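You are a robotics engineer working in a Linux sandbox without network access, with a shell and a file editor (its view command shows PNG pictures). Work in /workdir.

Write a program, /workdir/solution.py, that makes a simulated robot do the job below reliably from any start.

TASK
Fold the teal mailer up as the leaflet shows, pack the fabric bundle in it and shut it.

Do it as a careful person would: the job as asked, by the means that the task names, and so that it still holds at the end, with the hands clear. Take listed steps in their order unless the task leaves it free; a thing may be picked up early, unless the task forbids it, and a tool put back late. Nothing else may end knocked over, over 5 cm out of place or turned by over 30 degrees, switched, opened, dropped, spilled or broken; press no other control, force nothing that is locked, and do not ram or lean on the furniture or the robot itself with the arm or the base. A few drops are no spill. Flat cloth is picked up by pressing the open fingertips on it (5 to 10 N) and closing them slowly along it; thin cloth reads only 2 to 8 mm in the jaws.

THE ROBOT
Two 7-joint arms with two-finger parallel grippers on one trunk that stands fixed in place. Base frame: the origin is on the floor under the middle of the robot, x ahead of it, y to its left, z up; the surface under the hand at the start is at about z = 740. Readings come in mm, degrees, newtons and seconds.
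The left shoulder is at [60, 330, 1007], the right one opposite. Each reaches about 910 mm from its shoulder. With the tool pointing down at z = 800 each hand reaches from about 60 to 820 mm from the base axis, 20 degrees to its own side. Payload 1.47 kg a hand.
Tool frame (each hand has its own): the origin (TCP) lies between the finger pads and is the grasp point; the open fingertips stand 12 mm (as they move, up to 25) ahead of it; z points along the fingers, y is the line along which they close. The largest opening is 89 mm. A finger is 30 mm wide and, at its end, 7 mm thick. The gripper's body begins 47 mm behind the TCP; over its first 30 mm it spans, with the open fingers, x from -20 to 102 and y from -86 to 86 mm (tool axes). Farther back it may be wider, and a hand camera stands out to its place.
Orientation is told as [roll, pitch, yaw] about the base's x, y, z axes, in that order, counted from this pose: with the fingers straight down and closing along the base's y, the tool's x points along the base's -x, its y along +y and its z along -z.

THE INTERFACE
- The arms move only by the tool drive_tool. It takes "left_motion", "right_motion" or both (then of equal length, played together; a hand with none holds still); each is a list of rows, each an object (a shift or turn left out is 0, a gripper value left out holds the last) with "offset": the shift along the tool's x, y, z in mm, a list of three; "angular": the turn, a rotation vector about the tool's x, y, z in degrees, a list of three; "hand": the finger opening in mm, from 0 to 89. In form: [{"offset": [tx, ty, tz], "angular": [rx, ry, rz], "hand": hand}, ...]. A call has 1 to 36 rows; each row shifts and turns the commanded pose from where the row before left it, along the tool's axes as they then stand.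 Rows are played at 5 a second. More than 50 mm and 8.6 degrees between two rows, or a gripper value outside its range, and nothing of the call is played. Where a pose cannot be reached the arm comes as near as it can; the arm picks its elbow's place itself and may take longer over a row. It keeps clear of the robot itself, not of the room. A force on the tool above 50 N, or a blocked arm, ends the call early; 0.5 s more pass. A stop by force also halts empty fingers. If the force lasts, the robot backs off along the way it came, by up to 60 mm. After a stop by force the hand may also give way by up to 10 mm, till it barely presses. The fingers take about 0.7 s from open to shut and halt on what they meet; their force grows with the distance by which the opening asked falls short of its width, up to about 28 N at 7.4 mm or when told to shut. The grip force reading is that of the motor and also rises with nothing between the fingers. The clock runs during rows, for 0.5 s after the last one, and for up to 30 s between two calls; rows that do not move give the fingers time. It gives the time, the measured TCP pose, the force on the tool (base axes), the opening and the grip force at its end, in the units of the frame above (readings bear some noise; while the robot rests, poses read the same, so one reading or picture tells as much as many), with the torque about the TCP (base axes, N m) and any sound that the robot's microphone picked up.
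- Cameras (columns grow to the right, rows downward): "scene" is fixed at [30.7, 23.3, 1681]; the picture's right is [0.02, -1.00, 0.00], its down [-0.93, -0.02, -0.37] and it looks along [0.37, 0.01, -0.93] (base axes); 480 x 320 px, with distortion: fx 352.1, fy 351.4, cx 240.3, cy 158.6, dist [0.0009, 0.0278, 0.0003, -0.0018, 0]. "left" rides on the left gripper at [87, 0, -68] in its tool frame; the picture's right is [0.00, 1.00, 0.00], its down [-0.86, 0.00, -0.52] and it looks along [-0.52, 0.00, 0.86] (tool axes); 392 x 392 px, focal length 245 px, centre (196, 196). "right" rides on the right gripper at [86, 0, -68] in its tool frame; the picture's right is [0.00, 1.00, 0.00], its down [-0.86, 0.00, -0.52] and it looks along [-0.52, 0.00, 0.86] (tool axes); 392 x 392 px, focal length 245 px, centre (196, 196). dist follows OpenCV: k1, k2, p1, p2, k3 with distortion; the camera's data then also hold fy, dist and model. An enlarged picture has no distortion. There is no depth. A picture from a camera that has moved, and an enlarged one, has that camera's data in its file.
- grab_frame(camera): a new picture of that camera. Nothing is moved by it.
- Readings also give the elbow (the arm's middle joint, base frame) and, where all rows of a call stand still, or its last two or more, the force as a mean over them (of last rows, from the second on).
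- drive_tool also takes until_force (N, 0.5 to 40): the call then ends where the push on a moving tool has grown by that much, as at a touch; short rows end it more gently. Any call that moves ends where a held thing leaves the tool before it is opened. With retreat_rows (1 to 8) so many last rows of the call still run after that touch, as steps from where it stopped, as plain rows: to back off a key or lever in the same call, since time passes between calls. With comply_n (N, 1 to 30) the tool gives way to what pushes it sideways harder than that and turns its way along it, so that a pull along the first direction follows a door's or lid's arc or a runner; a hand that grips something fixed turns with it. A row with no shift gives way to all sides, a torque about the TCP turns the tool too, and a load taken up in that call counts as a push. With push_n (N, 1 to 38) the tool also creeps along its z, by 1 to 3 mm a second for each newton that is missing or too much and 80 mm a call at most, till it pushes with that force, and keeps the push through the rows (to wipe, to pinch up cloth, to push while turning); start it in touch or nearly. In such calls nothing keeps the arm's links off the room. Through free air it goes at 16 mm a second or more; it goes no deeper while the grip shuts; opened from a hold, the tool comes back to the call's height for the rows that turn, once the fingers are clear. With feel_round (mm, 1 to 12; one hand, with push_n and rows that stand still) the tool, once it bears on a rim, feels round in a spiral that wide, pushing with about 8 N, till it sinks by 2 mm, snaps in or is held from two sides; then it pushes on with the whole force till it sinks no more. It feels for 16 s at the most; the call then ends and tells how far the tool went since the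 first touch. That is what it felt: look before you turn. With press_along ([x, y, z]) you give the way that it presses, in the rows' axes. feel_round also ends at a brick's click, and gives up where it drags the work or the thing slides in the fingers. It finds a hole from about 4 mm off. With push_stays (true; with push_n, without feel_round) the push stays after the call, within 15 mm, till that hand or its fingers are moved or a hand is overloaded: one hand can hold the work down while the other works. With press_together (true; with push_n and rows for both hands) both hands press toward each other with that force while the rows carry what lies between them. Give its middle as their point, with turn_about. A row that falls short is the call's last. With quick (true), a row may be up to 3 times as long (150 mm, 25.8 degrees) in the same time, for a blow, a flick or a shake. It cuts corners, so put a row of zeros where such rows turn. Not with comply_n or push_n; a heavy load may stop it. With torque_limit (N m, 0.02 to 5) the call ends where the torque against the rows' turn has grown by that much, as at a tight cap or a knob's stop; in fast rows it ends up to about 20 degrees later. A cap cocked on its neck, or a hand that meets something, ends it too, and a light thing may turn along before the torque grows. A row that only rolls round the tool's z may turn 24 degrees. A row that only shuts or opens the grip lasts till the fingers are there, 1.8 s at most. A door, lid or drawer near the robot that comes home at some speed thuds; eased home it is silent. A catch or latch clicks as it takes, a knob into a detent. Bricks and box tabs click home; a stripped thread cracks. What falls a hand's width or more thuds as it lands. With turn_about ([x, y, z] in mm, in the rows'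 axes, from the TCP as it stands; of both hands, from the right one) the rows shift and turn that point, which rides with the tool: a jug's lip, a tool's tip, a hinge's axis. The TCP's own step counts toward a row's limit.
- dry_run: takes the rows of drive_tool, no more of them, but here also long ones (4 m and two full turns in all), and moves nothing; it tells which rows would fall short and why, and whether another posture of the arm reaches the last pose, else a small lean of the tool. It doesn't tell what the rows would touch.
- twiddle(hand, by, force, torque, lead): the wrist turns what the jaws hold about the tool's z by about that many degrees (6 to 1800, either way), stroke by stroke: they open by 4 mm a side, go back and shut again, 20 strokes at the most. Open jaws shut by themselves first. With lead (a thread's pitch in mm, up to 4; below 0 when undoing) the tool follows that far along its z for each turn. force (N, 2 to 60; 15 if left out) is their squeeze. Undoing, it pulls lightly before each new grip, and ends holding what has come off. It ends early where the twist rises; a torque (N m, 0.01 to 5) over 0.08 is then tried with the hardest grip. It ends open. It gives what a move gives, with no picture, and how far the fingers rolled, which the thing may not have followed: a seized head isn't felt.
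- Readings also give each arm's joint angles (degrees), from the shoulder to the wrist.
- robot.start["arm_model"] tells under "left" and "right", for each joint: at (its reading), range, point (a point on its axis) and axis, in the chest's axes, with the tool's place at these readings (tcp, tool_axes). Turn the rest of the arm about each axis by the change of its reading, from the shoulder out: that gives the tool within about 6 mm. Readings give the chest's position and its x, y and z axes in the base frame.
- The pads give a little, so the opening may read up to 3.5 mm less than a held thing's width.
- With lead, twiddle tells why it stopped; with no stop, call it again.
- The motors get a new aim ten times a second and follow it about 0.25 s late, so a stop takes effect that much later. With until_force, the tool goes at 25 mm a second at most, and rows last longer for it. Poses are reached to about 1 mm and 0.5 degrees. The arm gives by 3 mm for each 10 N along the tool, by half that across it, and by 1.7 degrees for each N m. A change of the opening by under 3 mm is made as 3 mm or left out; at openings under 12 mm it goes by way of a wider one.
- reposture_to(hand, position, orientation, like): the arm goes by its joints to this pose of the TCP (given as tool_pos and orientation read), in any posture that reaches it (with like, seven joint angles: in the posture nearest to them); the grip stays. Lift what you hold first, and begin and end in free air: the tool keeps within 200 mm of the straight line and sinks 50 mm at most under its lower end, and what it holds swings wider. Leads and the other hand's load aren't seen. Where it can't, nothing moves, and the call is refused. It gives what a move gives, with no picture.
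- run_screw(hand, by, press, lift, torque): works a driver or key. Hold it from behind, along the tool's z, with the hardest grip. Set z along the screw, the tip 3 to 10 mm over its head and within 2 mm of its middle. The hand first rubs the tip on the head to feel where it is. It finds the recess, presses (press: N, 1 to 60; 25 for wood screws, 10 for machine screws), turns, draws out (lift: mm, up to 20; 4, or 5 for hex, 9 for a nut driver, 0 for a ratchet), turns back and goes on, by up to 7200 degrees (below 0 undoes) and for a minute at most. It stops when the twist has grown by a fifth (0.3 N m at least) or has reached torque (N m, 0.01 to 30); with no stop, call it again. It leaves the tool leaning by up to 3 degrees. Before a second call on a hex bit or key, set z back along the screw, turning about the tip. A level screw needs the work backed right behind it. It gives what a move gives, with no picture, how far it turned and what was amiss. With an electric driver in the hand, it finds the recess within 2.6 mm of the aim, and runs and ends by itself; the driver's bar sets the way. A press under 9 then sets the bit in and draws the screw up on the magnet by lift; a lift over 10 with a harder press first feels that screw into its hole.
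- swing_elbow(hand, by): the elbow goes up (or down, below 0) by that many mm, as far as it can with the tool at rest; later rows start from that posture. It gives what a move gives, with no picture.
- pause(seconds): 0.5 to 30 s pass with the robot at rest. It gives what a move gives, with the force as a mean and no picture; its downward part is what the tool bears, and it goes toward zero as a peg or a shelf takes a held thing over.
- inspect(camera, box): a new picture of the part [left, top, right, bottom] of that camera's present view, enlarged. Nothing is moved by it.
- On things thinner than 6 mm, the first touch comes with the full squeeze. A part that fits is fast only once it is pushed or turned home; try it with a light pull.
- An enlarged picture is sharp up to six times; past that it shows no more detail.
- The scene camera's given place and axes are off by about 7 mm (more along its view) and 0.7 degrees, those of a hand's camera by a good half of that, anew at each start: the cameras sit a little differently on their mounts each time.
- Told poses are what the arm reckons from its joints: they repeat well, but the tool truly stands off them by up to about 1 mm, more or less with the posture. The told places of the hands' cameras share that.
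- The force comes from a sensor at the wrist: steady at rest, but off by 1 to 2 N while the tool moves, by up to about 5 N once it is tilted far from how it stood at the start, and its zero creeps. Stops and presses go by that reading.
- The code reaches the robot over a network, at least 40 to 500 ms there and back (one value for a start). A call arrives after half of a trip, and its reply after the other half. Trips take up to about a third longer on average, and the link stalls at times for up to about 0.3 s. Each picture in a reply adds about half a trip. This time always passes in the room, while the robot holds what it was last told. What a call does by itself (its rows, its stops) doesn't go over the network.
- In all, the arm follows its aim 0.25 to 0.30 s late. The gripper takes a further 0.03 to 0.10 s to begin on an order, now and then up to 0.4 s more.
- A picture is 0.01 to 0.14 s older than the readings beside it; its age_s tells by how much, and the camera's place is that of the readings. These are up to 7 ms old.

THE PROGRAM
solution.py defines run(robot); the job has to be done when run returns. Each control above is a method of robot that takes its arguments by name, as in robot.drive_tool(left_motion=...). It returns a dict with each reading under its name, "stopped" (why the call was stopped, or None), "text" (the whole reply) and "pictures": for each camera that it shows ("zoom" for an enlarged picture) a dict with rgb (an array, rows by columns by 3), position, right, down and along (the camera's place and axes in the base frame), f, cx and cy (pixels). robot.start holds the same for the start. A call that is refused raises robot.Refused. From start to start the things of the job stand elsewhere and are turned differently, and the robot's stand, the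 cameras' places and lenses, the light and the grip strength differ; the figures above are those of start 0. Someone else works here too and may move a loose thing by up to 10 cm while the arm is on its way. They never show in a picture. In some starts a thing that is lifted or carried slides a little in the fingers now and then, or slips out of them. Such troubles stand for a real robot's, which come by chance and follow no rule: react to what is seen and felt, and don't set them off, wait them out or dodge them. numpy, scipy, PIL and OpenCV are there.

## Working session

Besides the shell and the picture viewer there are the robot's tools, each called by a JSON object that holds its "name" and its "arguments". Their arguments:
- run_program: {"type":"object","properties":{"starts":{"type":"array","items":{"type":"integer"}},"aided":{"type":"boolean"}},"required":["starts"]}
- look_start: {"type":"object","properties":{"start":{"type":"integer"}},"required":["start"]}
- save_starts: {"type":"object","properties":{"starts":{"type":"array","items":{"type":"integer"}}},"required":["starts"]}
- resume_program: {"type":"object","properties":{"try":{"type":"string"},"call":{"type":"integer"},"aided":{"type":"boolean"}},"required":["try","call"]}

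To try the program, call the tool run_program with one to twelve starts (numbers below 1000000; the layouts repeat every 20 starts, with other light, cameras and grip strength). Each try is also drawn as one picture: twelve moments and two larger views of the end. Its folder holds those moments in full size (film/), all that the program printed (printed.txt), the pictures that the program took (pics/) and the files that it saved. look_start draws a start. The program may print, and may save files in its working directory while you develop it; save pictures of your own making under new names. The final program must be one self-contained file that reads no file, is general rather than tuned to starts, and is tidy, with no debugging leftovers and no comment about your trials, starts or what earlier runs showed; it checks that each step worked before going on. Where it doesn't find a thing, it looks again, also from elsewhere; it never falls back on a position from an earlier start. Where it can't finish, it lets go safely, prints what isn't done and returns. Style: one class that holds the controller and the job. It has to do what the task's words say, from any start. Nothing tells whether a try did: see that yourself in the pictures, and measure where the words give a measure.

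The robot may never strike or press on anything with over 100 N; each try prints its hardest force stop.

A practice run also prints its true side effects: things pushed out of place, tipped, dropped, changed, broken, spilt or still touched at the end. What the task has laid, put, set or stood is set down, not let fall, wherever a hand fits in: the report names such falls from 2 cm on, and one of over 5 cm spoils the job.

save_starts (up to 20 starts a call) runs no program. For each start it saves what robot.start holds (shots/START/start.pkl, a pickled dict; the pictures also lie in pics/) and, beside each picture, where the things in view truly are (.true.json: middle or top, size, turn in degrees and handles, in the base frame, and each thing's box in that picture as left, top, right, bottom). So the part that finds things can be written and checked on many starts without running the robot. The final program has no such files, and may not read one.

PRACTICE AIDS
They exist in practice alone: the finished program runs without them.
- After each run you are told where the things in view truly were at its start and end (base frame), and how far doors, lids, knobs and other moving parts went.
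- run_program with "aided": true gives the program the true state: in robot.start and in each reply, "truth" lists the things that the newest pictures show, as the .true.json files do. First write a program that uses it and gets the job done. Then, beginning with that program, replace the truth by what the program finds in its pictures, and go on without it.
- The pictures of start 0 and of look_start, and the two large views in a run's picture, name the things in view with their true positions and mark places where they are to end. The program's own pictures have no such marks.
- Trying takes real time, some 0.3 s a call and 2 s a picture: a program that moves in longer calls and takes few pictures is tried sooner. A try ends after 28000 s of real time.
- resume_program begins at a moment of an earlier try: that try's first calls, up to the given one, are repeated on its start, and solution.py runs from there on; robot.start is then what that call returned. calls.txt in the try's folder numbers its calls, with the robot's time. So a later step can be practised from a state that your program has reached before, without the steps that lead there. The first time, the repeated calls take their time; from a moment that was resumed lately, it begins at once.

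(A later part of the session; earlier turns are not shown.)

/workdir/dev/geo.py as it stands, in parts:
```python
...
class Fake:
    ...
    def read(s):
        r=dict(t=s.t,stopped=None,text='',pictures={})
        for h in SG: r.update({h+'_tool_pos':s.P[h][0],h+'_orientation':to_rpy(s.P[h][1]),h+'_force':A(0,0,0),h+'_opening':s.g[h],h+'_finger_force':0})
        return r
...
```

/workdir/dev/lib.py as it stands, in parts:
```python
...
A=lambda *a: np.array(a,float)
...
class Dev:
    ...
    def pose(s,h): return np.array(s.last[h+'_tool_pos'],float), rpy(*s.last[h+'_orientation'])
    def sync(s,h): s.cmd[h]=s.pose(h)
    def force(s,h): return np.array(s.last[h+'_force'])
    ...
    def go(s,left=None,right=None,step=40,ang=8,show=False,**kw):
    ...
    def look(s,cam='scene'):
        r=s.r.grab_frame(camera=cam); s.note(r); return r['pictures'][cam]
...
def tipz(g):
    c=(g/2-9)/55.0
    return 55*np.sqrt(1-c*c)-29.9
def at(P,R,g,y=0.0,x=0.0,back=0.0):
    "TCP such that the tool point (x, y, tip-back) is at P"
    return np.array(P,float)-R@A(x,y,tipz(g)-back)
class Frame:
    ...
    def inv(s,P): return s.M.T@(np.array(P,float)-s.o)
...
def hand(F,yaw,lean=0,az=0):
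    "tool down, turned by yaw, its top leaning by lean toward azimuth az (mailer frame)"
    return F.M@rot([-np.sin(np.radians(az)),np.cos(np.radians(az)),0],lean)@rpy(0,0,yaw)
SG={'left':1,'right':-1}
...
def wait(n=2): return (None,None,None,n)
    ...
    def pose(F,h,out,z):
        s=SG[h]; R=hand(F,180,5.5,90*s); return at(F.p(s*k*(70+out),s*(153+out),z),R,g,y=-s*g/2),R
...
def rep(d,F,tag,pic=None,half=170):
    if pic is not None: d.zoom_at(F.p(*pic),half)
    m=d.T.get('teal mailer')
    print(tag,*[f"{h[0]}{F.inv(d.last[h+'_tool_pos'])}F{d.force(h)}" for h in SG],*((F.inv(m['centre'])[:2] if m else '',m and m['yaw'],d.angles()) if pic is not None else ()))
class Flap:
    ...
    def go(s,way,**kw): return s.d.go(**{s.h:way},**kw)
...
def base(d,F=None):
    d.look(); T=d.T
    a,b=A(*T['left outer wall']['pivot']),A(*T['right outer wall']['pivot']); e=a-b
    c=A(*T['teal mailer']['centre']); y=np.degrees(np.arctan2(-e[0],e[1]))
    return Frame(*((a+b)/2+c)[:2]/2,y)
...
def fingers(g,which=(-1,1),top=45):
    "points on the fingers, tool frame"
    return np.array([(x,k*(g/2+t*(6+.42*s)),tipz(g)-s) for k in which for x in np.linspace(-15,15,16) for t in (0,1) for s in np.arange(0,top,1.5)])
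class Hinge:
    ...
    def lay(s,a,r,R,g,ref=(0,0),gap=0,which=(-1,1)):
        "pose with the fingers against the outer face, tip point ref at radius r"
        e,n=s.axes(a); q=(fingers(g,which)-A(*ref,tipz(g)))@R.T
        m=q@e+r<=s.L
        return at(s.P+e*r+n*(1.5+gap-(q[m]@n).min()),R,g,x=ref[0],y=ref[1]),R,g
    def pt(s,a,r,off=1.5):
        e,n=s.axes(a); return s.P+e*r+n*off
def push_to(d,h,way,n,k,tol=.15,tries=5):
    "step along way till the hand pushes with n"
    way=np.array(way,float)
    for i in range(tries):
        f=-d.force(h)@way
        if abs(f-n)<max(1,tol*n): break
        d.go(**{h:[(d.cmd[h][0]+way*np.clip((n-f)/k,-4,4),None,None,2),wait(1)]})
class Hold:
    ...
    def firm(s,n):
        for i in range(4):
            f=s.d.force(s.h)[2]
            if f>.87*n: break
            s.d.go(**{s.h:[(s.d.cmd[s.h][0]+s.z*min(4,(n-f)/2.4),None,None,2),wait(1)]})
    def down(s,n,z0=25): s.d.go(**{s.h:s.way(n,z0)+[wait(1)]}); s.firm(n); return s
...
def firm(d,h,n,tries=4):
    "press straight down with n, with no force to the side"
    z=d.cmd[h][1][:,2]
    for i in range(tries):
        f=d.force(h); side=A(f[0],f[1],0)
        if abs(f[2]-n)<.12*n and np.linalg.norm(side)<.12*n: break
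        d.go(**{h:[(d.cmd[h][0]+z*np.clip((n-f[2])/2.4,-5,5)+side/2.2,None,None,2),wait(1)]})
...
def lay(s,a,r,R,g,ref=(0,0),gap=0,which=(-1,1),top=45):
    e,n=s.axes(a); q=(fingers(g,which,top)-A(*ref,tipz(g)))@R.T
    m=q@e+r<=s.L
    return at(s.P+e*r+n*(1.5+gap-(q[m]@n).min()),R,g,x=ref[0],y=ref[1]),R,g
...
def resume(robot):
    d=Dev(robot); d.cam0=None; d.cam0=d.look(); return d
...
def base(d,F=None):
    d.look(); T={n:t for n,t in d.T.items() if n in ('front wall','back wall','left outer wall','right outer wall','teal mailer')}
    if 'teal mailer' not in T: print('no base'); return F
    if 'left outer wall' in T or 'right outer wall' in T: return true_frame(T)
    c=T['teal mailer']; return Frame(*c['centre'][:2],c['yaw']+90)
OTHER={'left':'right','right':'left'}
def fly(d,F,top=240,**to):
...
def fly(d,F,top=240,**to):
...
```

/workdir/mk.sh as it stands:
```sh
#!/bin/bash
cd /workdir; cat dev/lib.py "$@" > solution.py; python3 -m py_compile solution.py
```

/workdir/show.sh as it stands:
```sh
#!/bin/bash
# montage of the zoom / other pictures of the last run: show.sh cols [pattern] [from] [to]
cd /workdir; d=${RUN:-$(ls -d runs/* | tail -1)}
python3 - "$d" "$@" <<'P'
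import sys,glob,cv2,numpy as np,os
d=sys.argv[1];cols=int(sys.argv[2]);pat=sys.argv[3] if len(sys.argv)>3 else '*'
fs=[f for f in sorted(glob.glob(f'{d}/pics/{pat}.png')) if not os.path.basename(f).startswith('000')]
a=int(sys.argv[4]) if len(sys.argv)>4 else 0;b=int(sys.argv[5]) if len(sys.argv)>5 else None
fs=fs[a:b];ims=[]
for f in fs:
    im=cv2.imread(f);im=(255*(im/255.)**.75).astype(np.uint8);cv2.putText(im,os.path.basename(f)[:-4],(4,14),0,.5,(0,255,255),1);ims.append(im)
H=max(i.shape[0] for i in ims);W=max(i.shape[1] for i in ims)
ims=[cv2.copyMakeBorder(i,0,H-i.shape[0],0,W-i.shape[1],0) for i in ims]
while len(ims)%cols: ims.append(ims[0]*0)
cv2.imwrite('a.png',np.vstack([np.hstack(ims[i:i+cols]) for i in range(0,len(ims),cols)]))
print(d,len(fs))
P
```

```bash
cd /workdir; ls runs/002_start1/pics runs/038_start15 runs/038_start15/pics runs/036_start15/pics; cat runs/038_start15/printed.txt; cat runs/036_start15/printed.txt; python3 -c "
import json
t=json.load(open('shots/15/pics/000_scene.true.json'))
print(json.dumps(t)[:5000])"
```

```text
runs/002_start1/pics:
000_left.json
000_left.png
000_right.json
000_right.png
000_scene.json
000_scene.png
001_zoom.json
001_zoom.png
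002_zoom.json
002_zoom.png
003_zoom.json
003_zoom.png
004_zoom.json
004_zoom.png
005_zoom.json
005_zoom.png
006_zoom.json
006_zoom.png
007_zoom.json
007_zoom.png

runs/036_start15/pics:
112_zoom.json
112_zoom.png
113_scene.json
113_scene.png
114_scene.json
114_scene.png
124_zoom.json
124_zoom.png
126_zoom.json
126_zoom.png
129_zoom.json
129_zoom.png
131_zoom.json
131_zoom.png
133_zoom.json
133_zoom.png
139_zoom.json
139_zoom.png
141_zoom.json
141_zoom.png
143_zoom.json
143_zoom.png
145_zoom.json
145_zoom.png
148_zoom.json
148_zoom.png
150_zoom.json
150_zoom.png
152_zoom.json
152_zoom.png

runs/038_start15:
calls.txt
film
film.png
log.txt
pics
printed.txt
solution.py

runs/038_start15/pics:
126_scene.json
126_scene.png
127_scene.json
127_scene.png
131_scene.json
131_scene.png
133_scene.json
133_scene.png
135_scene.json
135_scene.png
137_scene.json
137_scene.png
139_scene.json
139_scene.png
141_scene.json
141_scene.png
143_scene.json
143_scene.png
145_scene.json
145_scene.png
147_scene.json
147_scene.png
149_scene.json
149_scene.png
151_zoom.json
151_zoom.png
44.28156503718307
[  0.  197.7   6.2] [2.4 9.  0. ] [2.4, 1.6, 1.2]
[  0.  196.4  13. ] [1.6 8.  0.5] [3.0, 5.1, 4.6]
[  0.  194.1  19.6] [0.6 9.3 1.8] [0.2, 12.3, 12.1]
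[  0.  183.   19.5] [0.5 4.2 0.7] [12.3, 13.9, 12.2]
[ -0.  171.   19.5] [0.3 4.3 1.4] [17.1, 20.5, 14.4]
[ -0.  159.   19.5] [0.2 2.4 0.8] [15.7, 39.0, 12.3]
[ -0.  147.   19.5] [0.5 4.  0.6] [22.3, 42.5, 10.9]
[  0.  135.   19.5] [0.3 2.8 0.2] [40.8, 30.6, 5.1]
[  0. 128.  16.] [-3.6 10.1  8.5] [44.7, 29.1, 3.5]
[  0. 128.  14.] [-1.8 12.5 10.3] [41.8, 32.3, 3.1]
free l[  0.3 261.7  98.3]F[ 0.1  0.1 -0.3] r[ -4.5 -11.8  28.9]F[-0.7 -2.7 26.2] [ 0. -1.] -93.0 BW=79 FW=79 LBE=86 LFE=85 LIW=3 LOW=21 LWT=20 L=8 RBE=86 RFE=83
edge l[ -0.3 216.6  24.7]F[ 2.2 12.   2. ] r[-3.2 -9.9 28.9]F[-0.9 -2.2 25.7]
r 42.54285714285717 z -0.8799999999999955
84 l[  0.2 180.8  65. ]F[0.1 2.7 0.6] r[ -3.2 -10.1  28.9]F[-0.8 -2.2 25.7] [0.1 0. ] -93.0 BW=79 FW=79 LBE=86 LFE=85 LIW=51 LOW=14 LWT=16 L=8 RBE=86 RFE=83
root l[ -0.3 194.2  28.7]F[ 0.2  0.9 -0.5] r[ -3.2 -10.1  28.9]F[-0.7 -2.2 25.6] [0.1 0. ] -93.0 BW=79 FW=79 LBE=86 LFE=85 LIW=38 LOW=7 LWT=9 L=8 RBE=86 RFE=83
55 l[ -0.1 161.8  66.5]F[0.3 3.2 1.5] r[ -3.2 -10.1  28.9]F[-0.6 -2.2 25.5] [0.1 0. ] -93.0 BW=79 FW=79 LBE=86 LFE=85 LIW=31 LOW=51 LWT=8 L=8 RBE=86 RFE=83
96 l[ -0.  118.5  76.5]F[0.1 4.9 3.7] r[ -3.2 -10.1  28.9]F[-0.5 -2.1 25.5] [0.1 0. ] -93.0 BW=79 FW=79 LBE=111 LFE=109 LIW=25 LOW=94 LWT=7 L=8 RBE=86 RFE=83
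free l[ -0.4 196.9  80.3]F[ 0.2  0.1 -0.2] r[ -3.1 -10.1  28.9]F[-0.5 -2.1 25.6] [0.1 0. ] -93.0 BW=79 FW=79 LBE=86 LFE=85 LIW=24 LOW=48 LWT=4 L=8 RBE=86 RFE=83
reposture left 250.6 [22.5, -28.9, -9.9, 133.2, -4.8, 75.4, -143.8]
roll 8 g34.0 l[ -6.5 100.1  99.4]F[-0.3  0.8  0.2] r[ -3.1 -10.   28.9]F[-0.4 -2.  25.7] [0.1 0. ] -93.0 BW=79 FW=79 LBE=90 LFE=90 LIW=39 LOW=90 LWT=11 L=8 RBE=86 RFE=83
roll 12 g47.2 l[-7.6 94.4 72.5]F[ 1.2 -0.5  2.3] r[ -3.1 -10.   28.9]F[-0.2 -2.3 25.3] [0.1 0. ] -93.0 BW=79 FW=79 LBE=90 LFE=90 LIW=71 LOW=90 LWT=17 L=8 RBE=86 RFE=83
roll 16 g36.0 l[-4.7 93.7 54.8]F[0.5 0.8 1.3] r[ -3.1 -10.   28.9]F[-0.4 -2.2 25.7] [0.1 0. ] -93.0 BW=79 FW=79 LBE=89 LFE=89 LIW=114 LOW=89 LWT=14 L=8 RBE=86 RFE=83
roll 19 g23.2 l[-2.3 95.  47.9]F[-2.6 -1.2  6.5] r[ -3.1 -10.   28.9]F[ 0.  -2.1 25.5] [0.1 0. ] -93.0 BW=79 FW=79 LBE=90 LFE=90 LIW=126 LOW=90 LWT=25 L=8 RBE=86 RFE=83
roll 21 g14.8 l[-1.8 97.8 42.6]F[-1.7 -2.6  6.8] r[-3.  -9.9 28.9]F[ 0.1 -2.  25.6] [0. 1.] -93.0 BW=80 FW=79 LBE=90 LFE=90 LIW=123 LOW=90 LWT=46 L=8 RBE=86 RFE=83
shut g9.6 l[ -1.4 100.5  40.6]F[0.2 1.2 3.3] r[-3.  -9.9 28.9]F[ 0.  -2.2 25.5] [0. 1.] -93.0 BW=80 FW=80 LBE=90 LFE=90 LIW=122 LOW=91 LWT=57 L=8 RBE=86 RFE=83
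done l[ -2.9 100.4 119.1]F[-0.1  0.1 -0.4] r[-3.  -9.8 28.9]F[ 0.2 -2.  25.5] [0. 1.] -93.0 BW=81 FW=81 LBE=86 LFE=85 LIW=71 LOW=51 LWT=28 L=8 RBE=86 RFE=83 TF=1
{"time_s": 0.0, "things": [{"name": "teal mailer", "centre": [398.0, 80.0, 741.0], "size": [206.0, 108.0, 3.0], "yaw": -92.0, "tilt": 0, "foot_top_z": [740.0, 743.0], "box": [183, 162, 262, 210]}, {"name": "fabric bundle", "centre": [529.0, -235.0, 755.0], "size": [104.0, 52.0, 29.0], "yaw": 160.0, "tilt": 0, "foot_top_z": [740.0, 769.0], "box": [323, 157, 346, 171]}, {"name": "teal mailer inside", "top": [402.0, 80.0, 743.0], "size": [162.0, 81.0], "yaw": -92.0}, {"name": "teal mailer left outer wall", "centre": [402.0, 207.0, 741.0], "moves": "turns", "axis": [1.0, -0.03, 0.0], "pivot": [401.0, 183.0, 741.0], "now": 0.0, "shut_open": [90.0, 0.0], "box": [166, 159, 190, 199]}, {"name": "teal mailer left back ear", "centre": [478.0, 201.0, 741.0], "handles": [[474.0, 220.0, 741.0]], "moves": "turns", "axis": [1.0, -0.03, 0.0], "pivot": [479.0, 177.0, 741.0], "now": 0.0, "shut_open": [90.0, 0.0], "box": [174, 146, 193, 161]}, {"name": "teal mailer left wall top", "centre": [403.0, 234.0, 741.0], "moves": "turns", "axis": [1.0, -0.03, 0.0], "pivot": [402.0, 230.0, 741.0], "now": 0.0, "shut_open": [90.0, 0.0], "box": [163, 160, 173, 196]}, {"name": "teal mailer left inner wall", "centre": [403.0, 260.0, 741.0], "handles": [[404.0, 275.0, 741.0]], "moves": "turns", "axis": [1.0, -0.03, 0.0], "pivot": [403.0, 237.0, 741.0], "now": 0.0, "shut_open": [90.0, 0.0], "box": [148, 159, 171, 195]}, {"name": "teal mailer left front ear", "centre": [325.0, 206.0, 741.0], "handles": [[330.0, 224.0, 741.0]], "moves": "turns", "axis": [1.0, -0.03, 0.0], "pivot": [323.0, 182.0, 741.0], "now": -0.0, "shut_open": [90.0, 0.0], "box":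 [164, 199, 184, 216]}, {"name": "teal mailer back wall", "centre": [475.0, 78.0, 741.0], "moves": "turns", "axis": [-0.03, -1.0, 0.0], "pivot": [452.0, 78.0, 741.0], "now": -0.0, "shut_open": [90.0, 0.0], "box": [190, 146, 263, 172]}, {"name": "teal mailer right inner wall", "centre": [392.0, -100.0, 741.0], "handles": [[391.0, -115.0, 741.0]], "moves": "turns", "axis": [-1.0, 0.03, 0.0], "pivot": [393.0, -77.0, 741.0], "now": 0.0, "shut_open": [90.0, 0.0], "box": [277, 175, 297, 212]}, {"name": "teal mailer left lid wing", "centre": [556.0, 184.0, 741.0], "handles": [[568.0, 197.0, 741.0]], "moves": "turns", "axis": [1.0, -0.03, 0.0], "pivot": [552.0, 167.0, 741.0], "now": 0.0, "shut_open": [90.0, 0.0], "box": [188, 115, 202, 136]}, {"name": "teal mailer right wall top", "centre": [393.0, -74.0, 741.0], "moves": "turns", "axis": [-1.0, 0.03, 0.0], "pivot": [393.0, -70.0, 741.0], "now": 0.0, "shut_open": [90.0, 0.0], "box": [275, 175, 281, 212]}, {"name": "teal mailer front wall", "centre": [320.0, 83.0, 741.0], "moves": "turns", "axis": [0.03, 1.0, 0.0], "pivot": [344.0, 82.0, 741.0], "now": 0.0, "shut_open": [90.0, 0.0], "box": [181, 199, 256, 226]}, {"name": "teal mailer right back ear", "centre": [470.0, -45.0, 741.0], "handles": [[465.0, -64.0, 741.0]], "moves": "turns", "axis": [-1.0, 0.03, 0.0], "pivot": [473.0, -22.0, 741.0], "now": 0.0, "shut_open": [90.0, 0.0], "box": [261, 156, 280, 172]}, {"name": "teal mailer right outer wall", "centre": [394.0, -47.0, 741.0], "moves": "turns", "axis": [-1.0, 0.03, 0.0], "pivot": [394.0, -23.0, 741.0], "now": 0.0, "shut_open": [90.0, 0.0], "box": [257, 172, 279, 212]}, {"name": "teal mailer lid", "centre": [551.0, 75.0, 741.0], "moves": "turns", "axis": [-0.03, -1.0, 0.0], "pivot": [499.0, 77.0, 741.0], "now": -0.0, "shut_open":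 [90.0, 0.0], "box": [198, 113, 265, 155]}]}
```

View /workdir/start0/pics/000_scene.png

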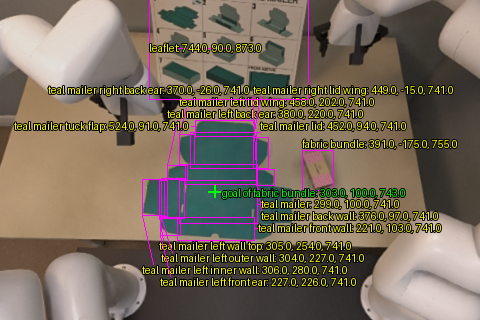

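```bash
cd /workdir; RUN=runs/036_start15 ./show.sh 3 '*zoom' 5; python3 -c "
import cv2;print(cv2.imread('a.png').shape)"
```

```text
runs/036_start15 8
(960, 1440, 3)
```

View /workdir/a.png

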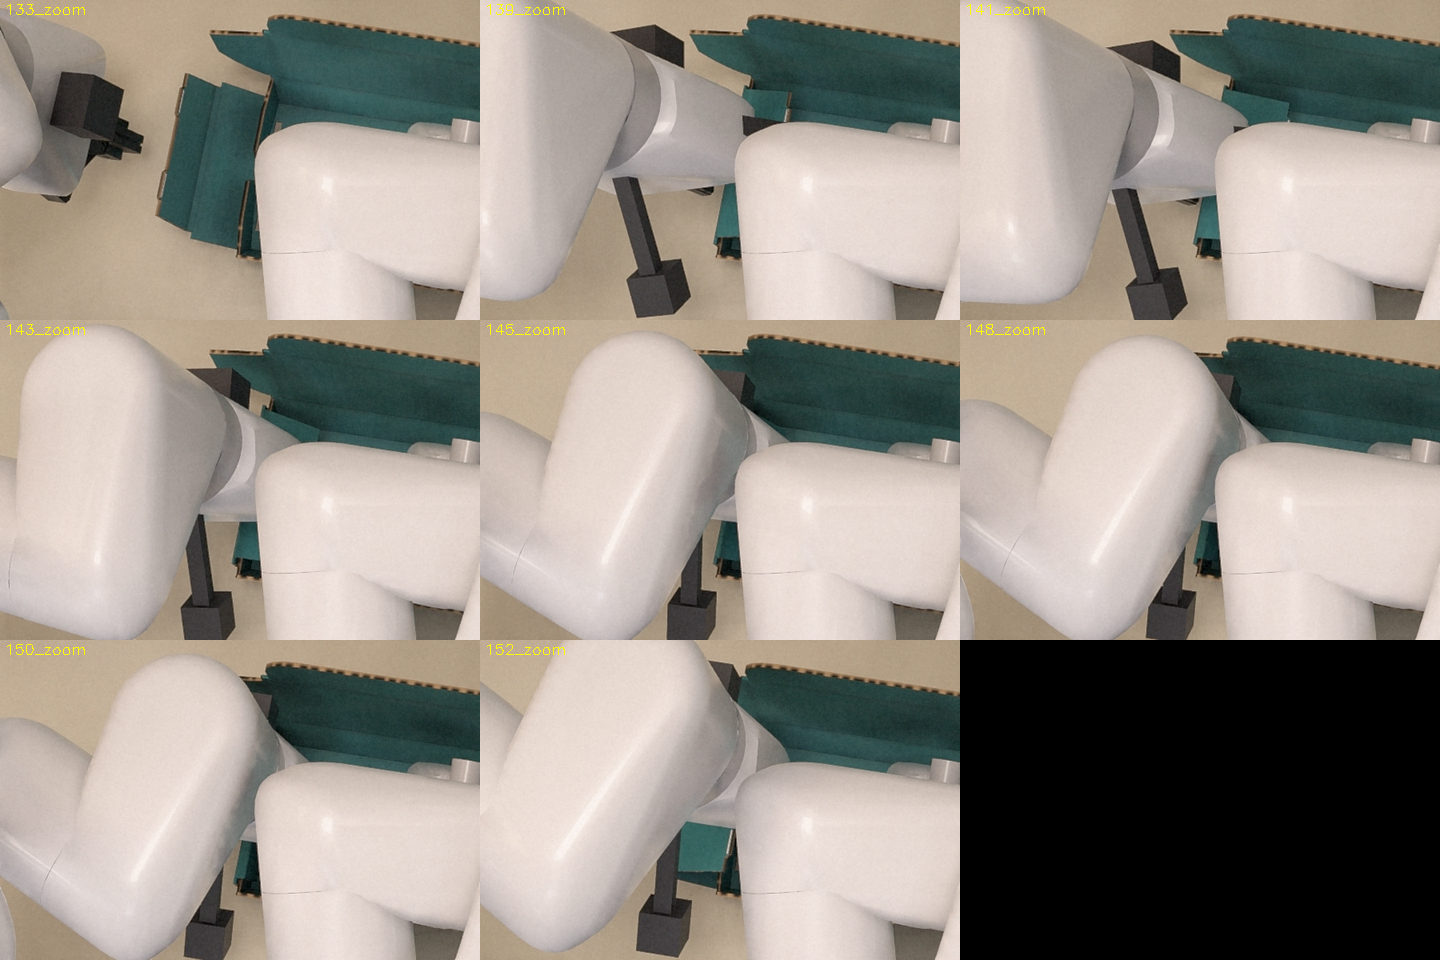

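```bash
cd /workdir; grep -n -A12 'def roll_way' runs/036_start15/solution.py; cat dev/geo.py; cat dev/c2.py; tail -5 runs/038_start15/calls.txt
```

```text
314:def roll_way(F,h,u=-3):
315-    s=SG[h]; out=[]
316-    for t1,psi in [(a,np.interp(a,(35,90),(30,50))) for a in range(34,90,8)]+[(90,b) for b in range(50,181,10)]:
317-        W=chain(F,h,t1,np.interp(psi,(140,180),(15,70)),u)
318-        lean=np.interp(psi,(100,170),(18,0)); R=hand(F,s*(lean*.7+np.interp(t1,(50,90),(12,0))),lean,90*s)
319-        for g in range(54,5,-1):
320-            p=W.lay(t1+psi,36,R,g,ref=(0,-s*g/2),which=(-s,))[0]
321-            if t1<90 or ((p+fingers(g,(s,))@R.T-F.o)@F.M[:,1]*s).min()<106: break
322-        out.append((p,R,g))
323-    return out
324-def side(d,F,h):
325-    s=SG[h]; o=OTHER[h]; go=lambda p=None,q=None: d.go(**{h:p,o:q}); see=(0,100*s,30); V=F.M[:,1]*s
326-    H=Hold(d,F,o,0,-22*s,-270*s,14,-125*s,0); R=hand(F,270*s,-2,90*s); P=lambda v,z,R=R: (at(F.p(0,v*s,z),R,0,x=-15),R,0)
"offline clearance / reach checker"
import sys; sys.path.insert(0,'/workdir/dev')
from lib import *
import kin
from scipy.spatial import cKDTree as KD
from functools import lru_cache
def shell(x,y,z,st=4):
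    G=np.stack(np.meshgrid(*[np.linspace(a,b,max(2,int(abs(b-a)/st)+2)) for a,b in (x,y,z)],indexing='ij'),-1)
    m=np.ones(G.shape[:3],bool); m[1:-1,1:-1,1:-1]=False; return G[m]
@lru_cache(None)
def parts(g):
    t=tipz(g); f=[];k=[]
    for s in np.arange(0,92,3):
        w=15 if s<37 else 20
        for sg in (-1,1): (f if s<37 else k).append(shell((-w,w),(sg*(g/2 if s<60 else 10),sg*(g/2+min(41.5,6+.5*s))),(t-s,t-s),3))
    b=[shell((-20,20),(-40,40),(-47,-65))]
    for z in np.arange(65,172,5):
        w=np.interp(z,(65,130),(24,37.5)); q=shell((-w,w),(-55,55),(-z,-z),5); b.append(q[(abs(q[:,0])>w-1)|(abs(q[:,1])>54)|(z==65)])
    b.append(shell((-48,-20),(-17,17),(-75,-120)))
    b.append(np.array([(44*np.cos(a),44*np.sin(a),-z) for z in range(172,290,6) for a in np.linspace(0,6.28,40)]))
    c=[shell((72,102),(-15,15),(-53,-85))]+[shell((x-4,x+4),(-5,5),(z,z)) for x,z in zip(np.linspace(80,37,14),np.linspace(-80,-140,14))]
    return dict(finger=np.vstack(f),knuckle=np.vstack(k),body=np.vstack(b),camera=np.vstack(c))
def cloud(p,R,g): return {n:p+q@R.T for n,q in parts(int(round(g))).items()}
def poly(P,st=2.5):
    P=np.array(P,np.float32); lo,hi=P.min(0),P.max(0)
    G=np.stack(np.meshgrid(np.linspace(lo[0],hi[0],int((hi[0]-lo[0])/st)+2),np.linspace(lo[1],hi[1],int((hi[1]-lo[1])/st)+2)),-1).reshape(-1,2)
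    G=np.array([q for q in G if cv2.pointPolygonTest(P,(float(q[0]),float(q[1])),True)>-.1]); return np.c_[G,np.full(len(G),1.5)]
rect=lambda a,b,c,d:[(a,c),(b,c),(b,d),(a,d)]
PAN={'base':(None,None,None,rect(-54,54,-103,103)),'FW':('base',(-54,0),(0,1,0),rect(-101,-54,-101,101)),'BW':('base',(54,0),(0,-1,0),rect(54,101,-101,101)),
 'L':('BW',(101,0),(0,-1,0),rect(101,205.7,-93.5,93.5)),'TF':('L',(205.7,0),(0,-1,0),[(205.7,-88),(230,-88),(243,-82),(248,-70),(248,70),(243,82),(230,88),(205.7,88)])}
for n,s in (('L',1),('R',-1)):
    ear=lambda k:[(k*58,s*100),(k*100,s*100),(k*98,s*126),(k*83,s*152),(k*61,s*152)]
    PAN.update({n+'FE':('FW',(0,s*99.8),(s,0,0),ear(-1)),n+'BE':('BW',(0,s*99.8),(s,0,0),ear(1)),
     n+'LW':('L',(0,s*92),(s,0,0),[(106,s*92),(110,s*100),(116,s*110),(126,s*120),(150,s*132),(188,s*132),(201,s*118),(201,s*92)]),
     n+'OW':('base',(0,s*103.2),(s,0,0),rect(-56,56,s*103.2,s*150.2)),n+'WT':(n+'OW',(0,s*150.2),(s,0,0),rect(-54,54,s*150.2,s*157)),
     n+'IW':(n+'WT',(0,s*157),(s,0,0),[(-53,s*157),(53,s*157),(49,s*204),(38,s*207),(-38,s*207),(-49,s*204)])})
PTS={n:poly(v[3]) for n,v in PAN.items()}
def panels(ang,F):
    T={}; out={}
    for n,(par,P,ax,_) in PAN.items():
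        if par is None: T[n]=(F.M,F.o)
        else:
            Q=rot(ax,ang.get(n,0)); P=A(*P,1.5); R,t=T[par]; T[n]=(R@Q,R@(P-Q@P)+t)
        out[n]=PTS[n]@T[n][0].T+T[n][1]
    return out
def gap(a,b): return KD(b).query(a)[0].min()
def box_gap(C,ang,F,skip=()):
    P=panels(ang,F); t={n:KD(c) for n,c in C.items()}
    return min((t[n].query(q)[0].min()-1.5,n,m) for n in C for m,q in P.items() if (n,m) not in skip and m not in skip)
class Fake:
    fake=True
    def __init__(s):
        s.q={h:kin.ik(h,A(400,SG[h]*230,980),R0,[18,-10,0,130,0,60,-162])[0] for h in SG}; s.P={h:(A(400,SG[h]*230,980),R0) for h in SG}; s.g={h:89 for h in SG}
        s.t=0; s.reset(); s.start=s.read()
    box=None
    def setbox(s,ang,F,skip=()):
        P={n:q for n,q in panels(ang,F).items() if n not in skip}; s.box=(KD(np.vstack(list(P.values()))),np.concatenate([[n]*len(q) for n,q in P.items()]))
    def reset(s): s.w={}
    def worst(s,k,v):
        if k not in s.w or v<s.w[k]: s.w[k]=v
    def read(s):
        r=dict(t=s.t,stopped=None,text='',pictures={})
        for h in SG: r.update({h+'_tool_pos':s.P[h][0],h+'_orientation':to_rpy(s.P[h][1]),h+'_force':A(0,0,0),h+'_opening':s.g[h],h+'_finger_force':0})
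        return r
    def drive_tool(s,left_motion=None,right_motion=None,**kw):
        M={h:m for h,m in (('left',left_motion),('right',right_motion)) if m}
        for i in range(len(next(iter(M.values())))):
            for h,m in M.items():
                p,R=s.P[h]; s.P[h]=(p+R@A(*m[i]['offset']),R@Rot.from_rotvec(m[i]['angular'],degrees=True).as_matrix()); s.g[h]=m[i].get('hand',s.g[h])
                s.q[h],ep,er=kin.ik(h,*s.P[h],s.q[h],45); lo,hi=np.array(kin.S['arm_model'][h]['range']).T; mg=np.minimum(s.q[h]-lo,hi-s.q[h])
                s.worst('ik '+h[0],(-round(ep+er,1),)); s.worst('joint '+h[0],(round(mg.min()),int(mg.argmin())+1))
            C={h:cloud(*s.P[h],s.g[h]) for h in SG}; s.t+=.2
            if np.linalg.norm(s.P['left'][0]-s.P['right'][0])<330:
                t={n:KD(c) for n,c in C['left'].items()}
                s.worst('hands',min((round(t[n].query(c[::2])[0].min()),n,m) for n in t for m,c in C['right'].items()))
            if s.box:
                for h in M:
                    for n,c in C[h].items():
                        D,I=s.box[0].query(c[::2],distance_upper_bound=9)
                        for m in set(s.box[1][I[D<9]]): s.worst(f'{h[0]}.{n}-{m}',(round(D[D<9][s.box[1][I[D<9]]==m].min()-1.5),))
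            for h in SG: s.worst('table',min((round(c[:,2].min()-740),h[0],n) for n,c in C[h].items() if n!='finger'))
        s.t+=1; return s.read()
    def reposture_to(s,hand,position,orientation,like):
        s.P[hand]=(A(*position),rpy(*orientation)); s.q[hand]=kin.ik(hand,*s.P[hand],like)[0]; s.t+=3; return s.read()
    def report(s,tag): print(tag,f't{s.t:.0f}',*[f'{k}:{",".join(map(str,v))}' for k,v in sorted(s.w.items()) if not(k[:2]=='ik' and v[0]>-1) and not(k[0]=='j' and v[0]>15) and not(k=='hands' and v[0]>40) and not(k=='table' and v[0]>30)]); s.reset()
def place(d,h,p,yaw):
    d.go(**{h:turn_way(d,h,p,cur_yaw(d,h),yaw)}); d.r.reset()
def offline(*files):
    G=dict(globals())
    for f in files: exec(open('/workdir/dev/'+f).read(),G)
    import lib
    nop=lambda *a,**k: None
    G.update(push_to=nop,bear=nop,rep=lambda d,F,tag,*a:d.r.report(tag),base=lambda d,F=None:d.F,variant=lambda:0); lib.Hold.firm=nop; lib.Dev.look=nop
    d=Dev(Fake()); return G,d
from geo import *
G,d=offline('s3.py'); d.F=F=Frame(368,60,-3)
for w in G['roll_way'](F,'left')[::3]: print(F.inv(w[0]+w[1]@A(0,-w[2]/2,tipz(w[2]))),F.inv(w[0]+w[1]@A(0,w[2]/2,tipz(w[2]))),w[2])
place(d,'left',F.p(-19,178,141),270); place(d,'right',F.p(-10,-15,126),-270); d.go(right=[(None,None,0)])
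d.r.setbox(dict(FW=82,BW=82,L=8,LBE=86,LFE=86,RBE=86,RFE=86),F,skip=('LOW','LIW','LWT'))
for h in ('left',): G['side'](d,F,h); G['roll'](d,F,h)
115 249.3 s grab_frame
116 250.7 s drive_tool
117 251.2 s grab_frame
118 255.1 s drive_tool
119 255.5 s inspect
```

```bash
cd /workdir; cat > dev/s3.py <<'E'
def chain(F,h,t1,t2,u=0):
    s=SG[h]; D=lambda a: A(0,s*np.cos(np.radians(a)),np.sin(np.radians(a)))
    return Hinge(F,A(u,103.2*s,1.5)+47*D(t1)+6.8*D(t1+t2),(0,s,0),(0,0,1),50)
def roll_way(F,h,u=-3):
    s=SG[h]; out=[]
    for t1,psi in [(a,np.interp(a,(35,90),(35,55))) for a in range(34,90,8)]+[(90,b) for b in range(60,181,10)]:
        W=chain(F,h,t1,min(psi-12,90),u)
        lean=np.interp(psi,(100,170),(18,0)); R=hand(F,s*(lean*.7+np.interp(t1,(50,90),(12,0))),lean,90*s)
        for g in range(54,5,-1):
            p=W.lay(t1+psi,36,R,g,ref=(0,-s*g/2),which=(-s,))[0]
            if t1<90 or ((p+fingers(g,(s,))@R.T-F.o)@F.M[:,1]*s).min()<106: break
        out.append((p,R,g))
    return out
def side_start(d,F,h):
    s=SG[h]; o=OTHER[h]; go=lambda p=None,q=None: d.go(**{h:p,o:q}); V=F.M[:,1]*s
    H=Hold(d,F,o,0,-22*s,-270*s,14,-125*s,0); R=hand(F,270*s,-2,90*s); P=lambda v,z,R=R: (at(F.p(0,v*s,z),R,0,x=-15),R,0)
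    fly(d,F,top=130,**{h:(P(212,25),270*s),o:(H.pose(30),-270*s)})
    d.sync(h); d.sync(o); H.down(27)
    go([P(212,4)+(3,),P(212,-2)+(2,),wait(1)]); push_to(d,h,(0,0,-1),3,2.5)
    z=d.cmd[h][0][2]-P(0,0)[0][2]; n=8
    go([P(204,z)+(2,),P(204-n/1.4,z)+(3,),wait(1)]); push_to(d,h,-V,n,1.4); rep(d,F,'edge')
    return z
def side(d,F,h,z):
    s=SG[h]; o=OTHER[h]; go=lambda p=None,q=None: d.go(**{h:p,o:q}); see=(0,100*s,30)
    lean=lambda a: hand(F,270*s,a,90*s); P=lambda v,z,R: (at(F.p(0,v*s,z),R,0,x=-15),R,0)
    r=s*F.inv(d.cmd[h][0]+d.cmd[h][1]@A(-15,0,tipz(0)))[1]-153.6; print('r',r,'z',z)
    B=Hinge(F,(0,153.6*s,1.5),(0,s,0),(0,0,1),50); W=[]
    for a in range(3,28,3):
        R=lean(np.interp(a,(6,24),(-2,16))); W.append((at(B.pt(a,r,1.5-z),R,0,x=-15),R,0))
    go(W+[P(v,19.5,lean(np.interp(v,(150,175),(6,16)))) for v in range(191,150,-4)]+[wait(1)]); rep(d,F,'top',see,110)
    C=Hinge(F,(0,103.2*s,1.5),(0,s,0),(0,0,1),47)
    root=lambda a: (at(C.pt(a,np.interp(a,(24,50),(48,40)),1.5),lean(np.interp(a,(24,50,90),(6,14,8))),0,x=-15),lean(np.interp(a,(24,50,90),(6,14,8))),0)
    go([root(a) for a in range(26,57,6)]+[wait(1)]); rep(d,F,'56',see,110)
    go([root(a) for a in range(62,93,6)]+[wait(1)]); rep(d,F,'92',see,110)
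    go([root(a) for a in range(82,41,-10)]+[P(175,40,lean(15))+(3,)]); rep(d,F,'free',see,110)
def roll(d,F,h):
    s=SG[h]; o=OTHER[h]; go=lambda p=None,q=None: d.go(**{h:p,o:q}); see=(0,100*s,30); V=F.M[:,1]*s
    W=roll_way(F,h)
    fly(d,F,top=150,**{h:((W[0][0]+V*15,)+W[0][1:],24*s)}); d.sync(h)
    for a,b in ((0,8),(8,12),(12,15),(15,18),(18,20)): go(W[a:b]+[wait(1)]); rep(d,F,f'roll {b} g{d.last[h+"_opening"]}',see,110)
    d.look(h)
    go([(None,None,0,4)]); rep(d,F,f'shut g{d.last[h+"_opening"]}',see,110); d.look(h)
    go([(None,None,30,3),(d.cmd[h][0]+A(0,0,80),None)]); rep(d,F,'done',see,110); d.look(h)
E
cat > dev/m.py <<'E'
def run(robot):
    d=resume(robot); F=base(d); h='left'; R=hand(F,270,-2,90); d.cmd[h]=(d.cmd[h][0]-A(0.2,3,0.4),R)
    firm(d,'right',27); push_to(d,h,-F.M[:,1],8,1.4)
    side(d,F,h,-.8); roll(d,F,h)
E
./mk.sh dev/s3.py dev/m.py
```

```text
(no output)
```

{"name": "resume_program", "arguments": {"try": "032_start15", "call": 93, "aided": true}}

```text
start 15: the program ran to its end; ended at 275 s after 32 calls; force stops 1, the hardest at 50 N; side effects: club box is still touched; picture: runs/039_start15/film.png
truly, at the start (base frame, mm): teal mailer middle [398.0, 80.0, 741.0], turned -92.0 degrees; fabric bundle middle [529.0, -235.0, 755.0], turned 160.0 degrees; teal mailer inside top [402.0, 80.0, 743.0], turned -92.0 degrees; teal mailer left outer wall middle [402.0, 207.0, 741.0], turned to 0.0 degrees (shut 90.0, open 0.0); teal mailer left back ear middle [478.0, 201.0, 741.0], turned to 0.0 degrees (shut 90.0, open 0.0); teal mailer left wall top middle [403.0, 234.0, 741.0], turned to 0.0 degrees (shut 90.0, open 0.0); teal mailer left inner wall middle [403.0, 260.0, 741.0], turned to 0.0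 degrees (shut 90.0, open 0.0); teal mailer left front ear middle [325.0, 206.0, 741.0], turned to -0.0 degrees (shut 90.0, open 0.0); teal mailer back wall middle [475.0, 78.0, 741.0], turned to -0.0 degrees (shut 90.0, open 0.0); teal mailer right inner wall middle [392.0, -100.0, 741.0], turned to 0.0 degrees (shut 90.0, open 0.0); teal mailer left lid wing middle [556.0, 184.0, 741.0], turned to 0.0 degrees (shut 90.0, open 0.0); teal mailer right wall top middle [393.0, -74.0, 741.0], turned to 0.0 degrees (shut 90.0, open 0.0); teal mailer front wall middle [320.0, 83.0, 741.0], turned to 0.0 degrees (shut 90.0, open 0.0); teal mailer right back ear middle [470.0, -45.0, 741.0], turned to 0.0 degrees (shut 90.0, open 0.0); teal mailer right outer wall middle [394.0, -47.0, 741.0], turned to 0.0 degrees (shut 90.0, open 0.0); teal mailer lid middle [551.0, 75.0, 741.0], turned to -0.0 degrees (shut 90.0, open 0.0)
truly, at the end (base frame, mm): teal mailer middle [367.0, 60.0, 741.0], turned -94.0 degrees; fabric bundle middle [529.0, -235.0, 755.0], turned 160.0 degrees; teal mailer inside top [371.0, 60.0, 743.0], turned -94.0 degrees; teal mailer front wall middle [308.0, 64.0, 764.0], turned to 78.4 degrees (shut 90.0, open 0.0); teal mailer back wall middle [425.0, 56.0, 765.0], turned to 79.2 degrees (shut 90.0, open 0.0); teal mailer left lid wing middle [440.0, 164.0, 842.0], turned to 0.1 degrees (shut 90.0, open 0.0); teal mailer left front ear middle [338.0, 164.0, 768.0], turned to 84.8 degrees (shut 90.0, open 0.0); teal mailer right front ear middle [324.0, -40.0, 768.0], turned to 82.7 degrees (shut 90.0, open 0.0); teal mailer left back ear middle [409.0, 159.0, 768.0], turned to 86.0 degrees (shut 90.0, open 0.0); teal mailer right back ear middle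 [395.0, -44.0, 768.0], turned to 85.4 degrees (shut 90.0, open 0.0); teal mailer lid middle [432.0, 55.0, 840.0], turned to 7.8 degrees (shut 90.0, open 0.0); teal mailer left outer wall middle [375.0, 187.0, 742.0], turned to 0.0 degrees (shut 90.0, open 0.0); teal mailer right outer wall middle [358.0, -67.0, 742.0], turned to 0.3 degrees (shut 90.0, open 0.0); teal mailer left wall top middle [377.0, 213.0, 742.0], turned to 0.5 degrees (shut 90.0, open 0.0); teal mailer tuck flap middle [436.0, 55.0, 912.0], turned to 1.0 degrees (shut 90.0, open 0.0); teal mailer right lid wing middle [425.0, -53.0, 842.0], turned to 0.1 degrees (shut 90.0, open 0.0)
truly, parts that move: teal mailer left outer wall turns from 90 (shut) to 0 (open) degrees: 0 at the start, 0 to 0.1 on the way, 0 at the end; teal mailer left back ear turns from 90 (shut) to 0 (open) degrees: 0 at the start, 0 to 88.2 on the way, 86 at the end; teal mailer left wall top turns from 90 (shut) to 0 (open) degrees: 0 at the start, 0 to 0.5 on the way, 0.5 at the end; teal mailer left inner wall turns from 90 (shut) to 0 (open) degrees: 0 at the start, 0 to 0.7 on the way, 0.6 at the end; teal mailer left front ear turns from 90 (shut) to 0 (open) degrees: -0 at the start, -0 to 88.5 on the way, 84.8 at the end; teal mailer back wall turns from 90 (shut) to 0 (open) degrees: -0 at the start, -0 to 79.3 on the way, 79.2 at the end; teal mailer right inner wall turns from 90 (shut) to 0 (open) degrees: 0 at the start, 0 to 0 on the way, 0 at the end; teal mailer left lid wing turns from 90 (shut) to 0 (open) degrees: 0 at the start, 0 to 0.1 on the way, 0.1 at the end
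r 44.29227730257293 z -0.8
STOP stopped in row 12 (right hand): the force on the tool passed its limit at 50 N (the readin
top l[  1.2 216.9  39.6]F[ 0.5 -0.1 -0.4] r[ -4.9 -12.1  29.4]F[-0.7 -1.3  4. ] [ 0.2 -5. ] -93.0 BW=79 FW=79 LBE=86 LFE=85 LIW=1 LWT=0 L=8 RBE=85 RFE=83
56 l[ -1.  146.7  55.1]F[ 0.5  0.2 -0.4] r[ -4.4 -11.3  29.3]F[-0.3 -1.1  3.7] [ 0.2 -5. ] -93.0 BW=79 FW=79 LBE=86 LFE=85 LIW=1 LWT=0 L=8 RBE=85 RFE=83
92 l[ -0.4 121.8  63.8]F[ 0.5  0.1 -0.4] r[ -4.4 -11.3  29.3]F[ 0.1 -0.6  3.4] [ 0.2 -5. ] -93.0 BW=79 FW=79 LBE=86 LFE=85 LIW=1 LWT=0 L=8 RBE=85 RFE=83
free l[ -0.5 196.5  60.6]F[ 0.6 -0.5  0. ] r[ -4.4 -11.3  29.3]F[ 0.1 -0.4  2.9] [ 0.2 -5. ] -93.0 BW=79 FW=79 LBE=86 LFE=85 LIW=1 LWT=0 L=8 RBE=85 RFE=83
reposture left 251.2 [22.9, -28.8, -10.2, 133.1, -5.1, 75.4, -143.7]
roll 8 g43.2 l[-8.7 96.  90.6]F[ 0.4  0.  -0.2] r[ -4.4 -11.2  29.3]F[ 0.2 -0.1  3.4] [ 0.2 -5. ] -93.0 BW=79 FW=79 LBE=86 LFE=85 LIW=1 LWT=0 L=8 RBE=85 RFE=83
roll 12 g52.8 l[-9.2 91.5 59.5]F[ 0.3 -0.1 -0.4] r[ -4.4 -11.2  29.3]F[ 0.  -0.2  3.3] [ 0.2 -5. ] -93.0 BW=79 FW=79 LBE=86 LFE=85 LIW=1 LWT=0 L=8 RBE=85 RFE=83
roll 15 g40.4 l[-6.  91.5 47.9]F[ 0.3 -0.2 -0.1] r[ -4.4 -11.2  29.3]F[ 0.2 -0.2  3.4] [ 0.2 -5. ] -93.0 BW=79 FW=79 LBE=86 LFE=85 LIW=1 LWT=0 L=8 RBE=85 RFE=83
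roll 18 g24.0 l[-4.1 95.9 40.2]F[ 0.1  0.1 -0.2] r[ -4.4 -11.2  29.3]F[ 0.1 -0.3  3.4] [ 0.2 -5. ] -93.0 BW=79 FW=79 LBE=86 LFE=85 LIW=1 LWT=0 L=8 RBE=85 RFE=83
roll 20 g11.2 l[ -4.1 100.1  37.9]F[ 0.1  0.  -0.2] r[ -4.4 -11.2  29.3]F[ 0.3 -0.3  3.4] [ 0.2 -5. ] -93.0 BW=79 FW=79 LBE=86 LFE=85 LIW=1 LWT=0 L=8 RBE=85 RFE=83
shut g3.2 l[-4.  99.7 38.2]F[ 0.4 -1.6  0. ] r[ -4.7 -12.1  29.5]F[-0.4  0.6  2.3] [-0.9 -1. ] -94.0 BW=79 FW=78 LBE=88 LFE=88 LIW=1 LWT=0 L=8 RBE=85 RFE=83
done l[ -3.6 100.6 117.7]F[ 0.1  0.2 -0.1] r[ -4.6 -12.   29.5]F[ 0.1 -0.1  1.9] [-0.9 -1. ] -94.0 BW=79 FW=78 LBE=86 LFE=85 LWT=0 L=8 RBE=85 RFE=83 TF=1
```

```bash
cd /workdir; python3 - <<'E'
s=open('dev/s3.py').read()
a=s.index('def side(d,F,h,z)'); b=s.index('def roll(d')
s=s[:a]+'''def three(d,h): return [d.T.get(h+n,{}).get('now') for n in (' outer wall',' wall top',' inner wall')]
def side(d,F,h,z):
    s=SG[h]; o=OTHER[h]; go=lambda p=None,q=None: d.go(**{h:p,o:q}); see=(0,100*s,30)
    lean=lambda a: hand(F,270*s,a,90*s); P=lambda v,z,R: (at(F.p(0,v*s,z),R,0,x=-15),R,0)
    r=s*F.inv(d.cmd[h][0]+d.cmd[h][1]@A(-15,0,tipz(0)))[1]-152; print('r',r,'z',z)
    B=Hinge(F,(0,152*s,1.5),(0,s,0),(0,0,1),50)
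    arc=lambda a,r: (at(B.pt(a,r,1.5-z),lean(np.interp(a,(10,50),(-2,10))),0,x=-15),lean(np.interp(a,(10,50),(-2,10))),0)
    for a0,a1,n in ((3,15,8.3),(18,27,8.3),(30,36,8.3),(39,48,7.5),(52,64,7)):
        go([arc(a,r) for a in range(a0,a1+1,3)]+[wait(1)]); d.look(); f=np.linalg.norm(d.force(h)); print(a1,round(r,1),d.force(h),three(d,h))
        r+=np.clip((f-n)/1.5,-1.5,1.5)
    go([arc(a,r) for a in range(68,81,4)]+[wait(1)]); d.look(); print(d.force(h),three(d,h))
    go([P(185,42,lean(14)),P(205,30,lean(20)),P(205,13,lean(24)),P(170,13,lean(24))+(4,),wait(1)]); rep(d,F,'root',see,110)
    C=Hinge(F,(0,103.2*s,1.5),(0,s,0),(0,0,1),50)
    root=lambda a: (at(C.pt(a,np.interp(a,(12,60,100),(58,50,46)),0),lean(np.interp(a,(50,100),(24,8))),0,x=-15),lean(np.interp(a,(50,100),(24,8))),0)
    go([root(a) for a in range(12,55,6)]+[wait(1)]); rep(d,F,'55',see,110)
    go([root(a) for a in range(60,91,6)]+[wait(1)]); rep(d,F,'90',see,110)
    go([root(a) for a in range(80,39,-10)]+[P(175,45,lean(15))+(3,)]); rep(d,F,'free',see,110)
'''+s[b:]
open('dev/s3.py','w').write(s)
E
./mk.sh dev/s3.py dev/m.py
```

```text
(no output)
```

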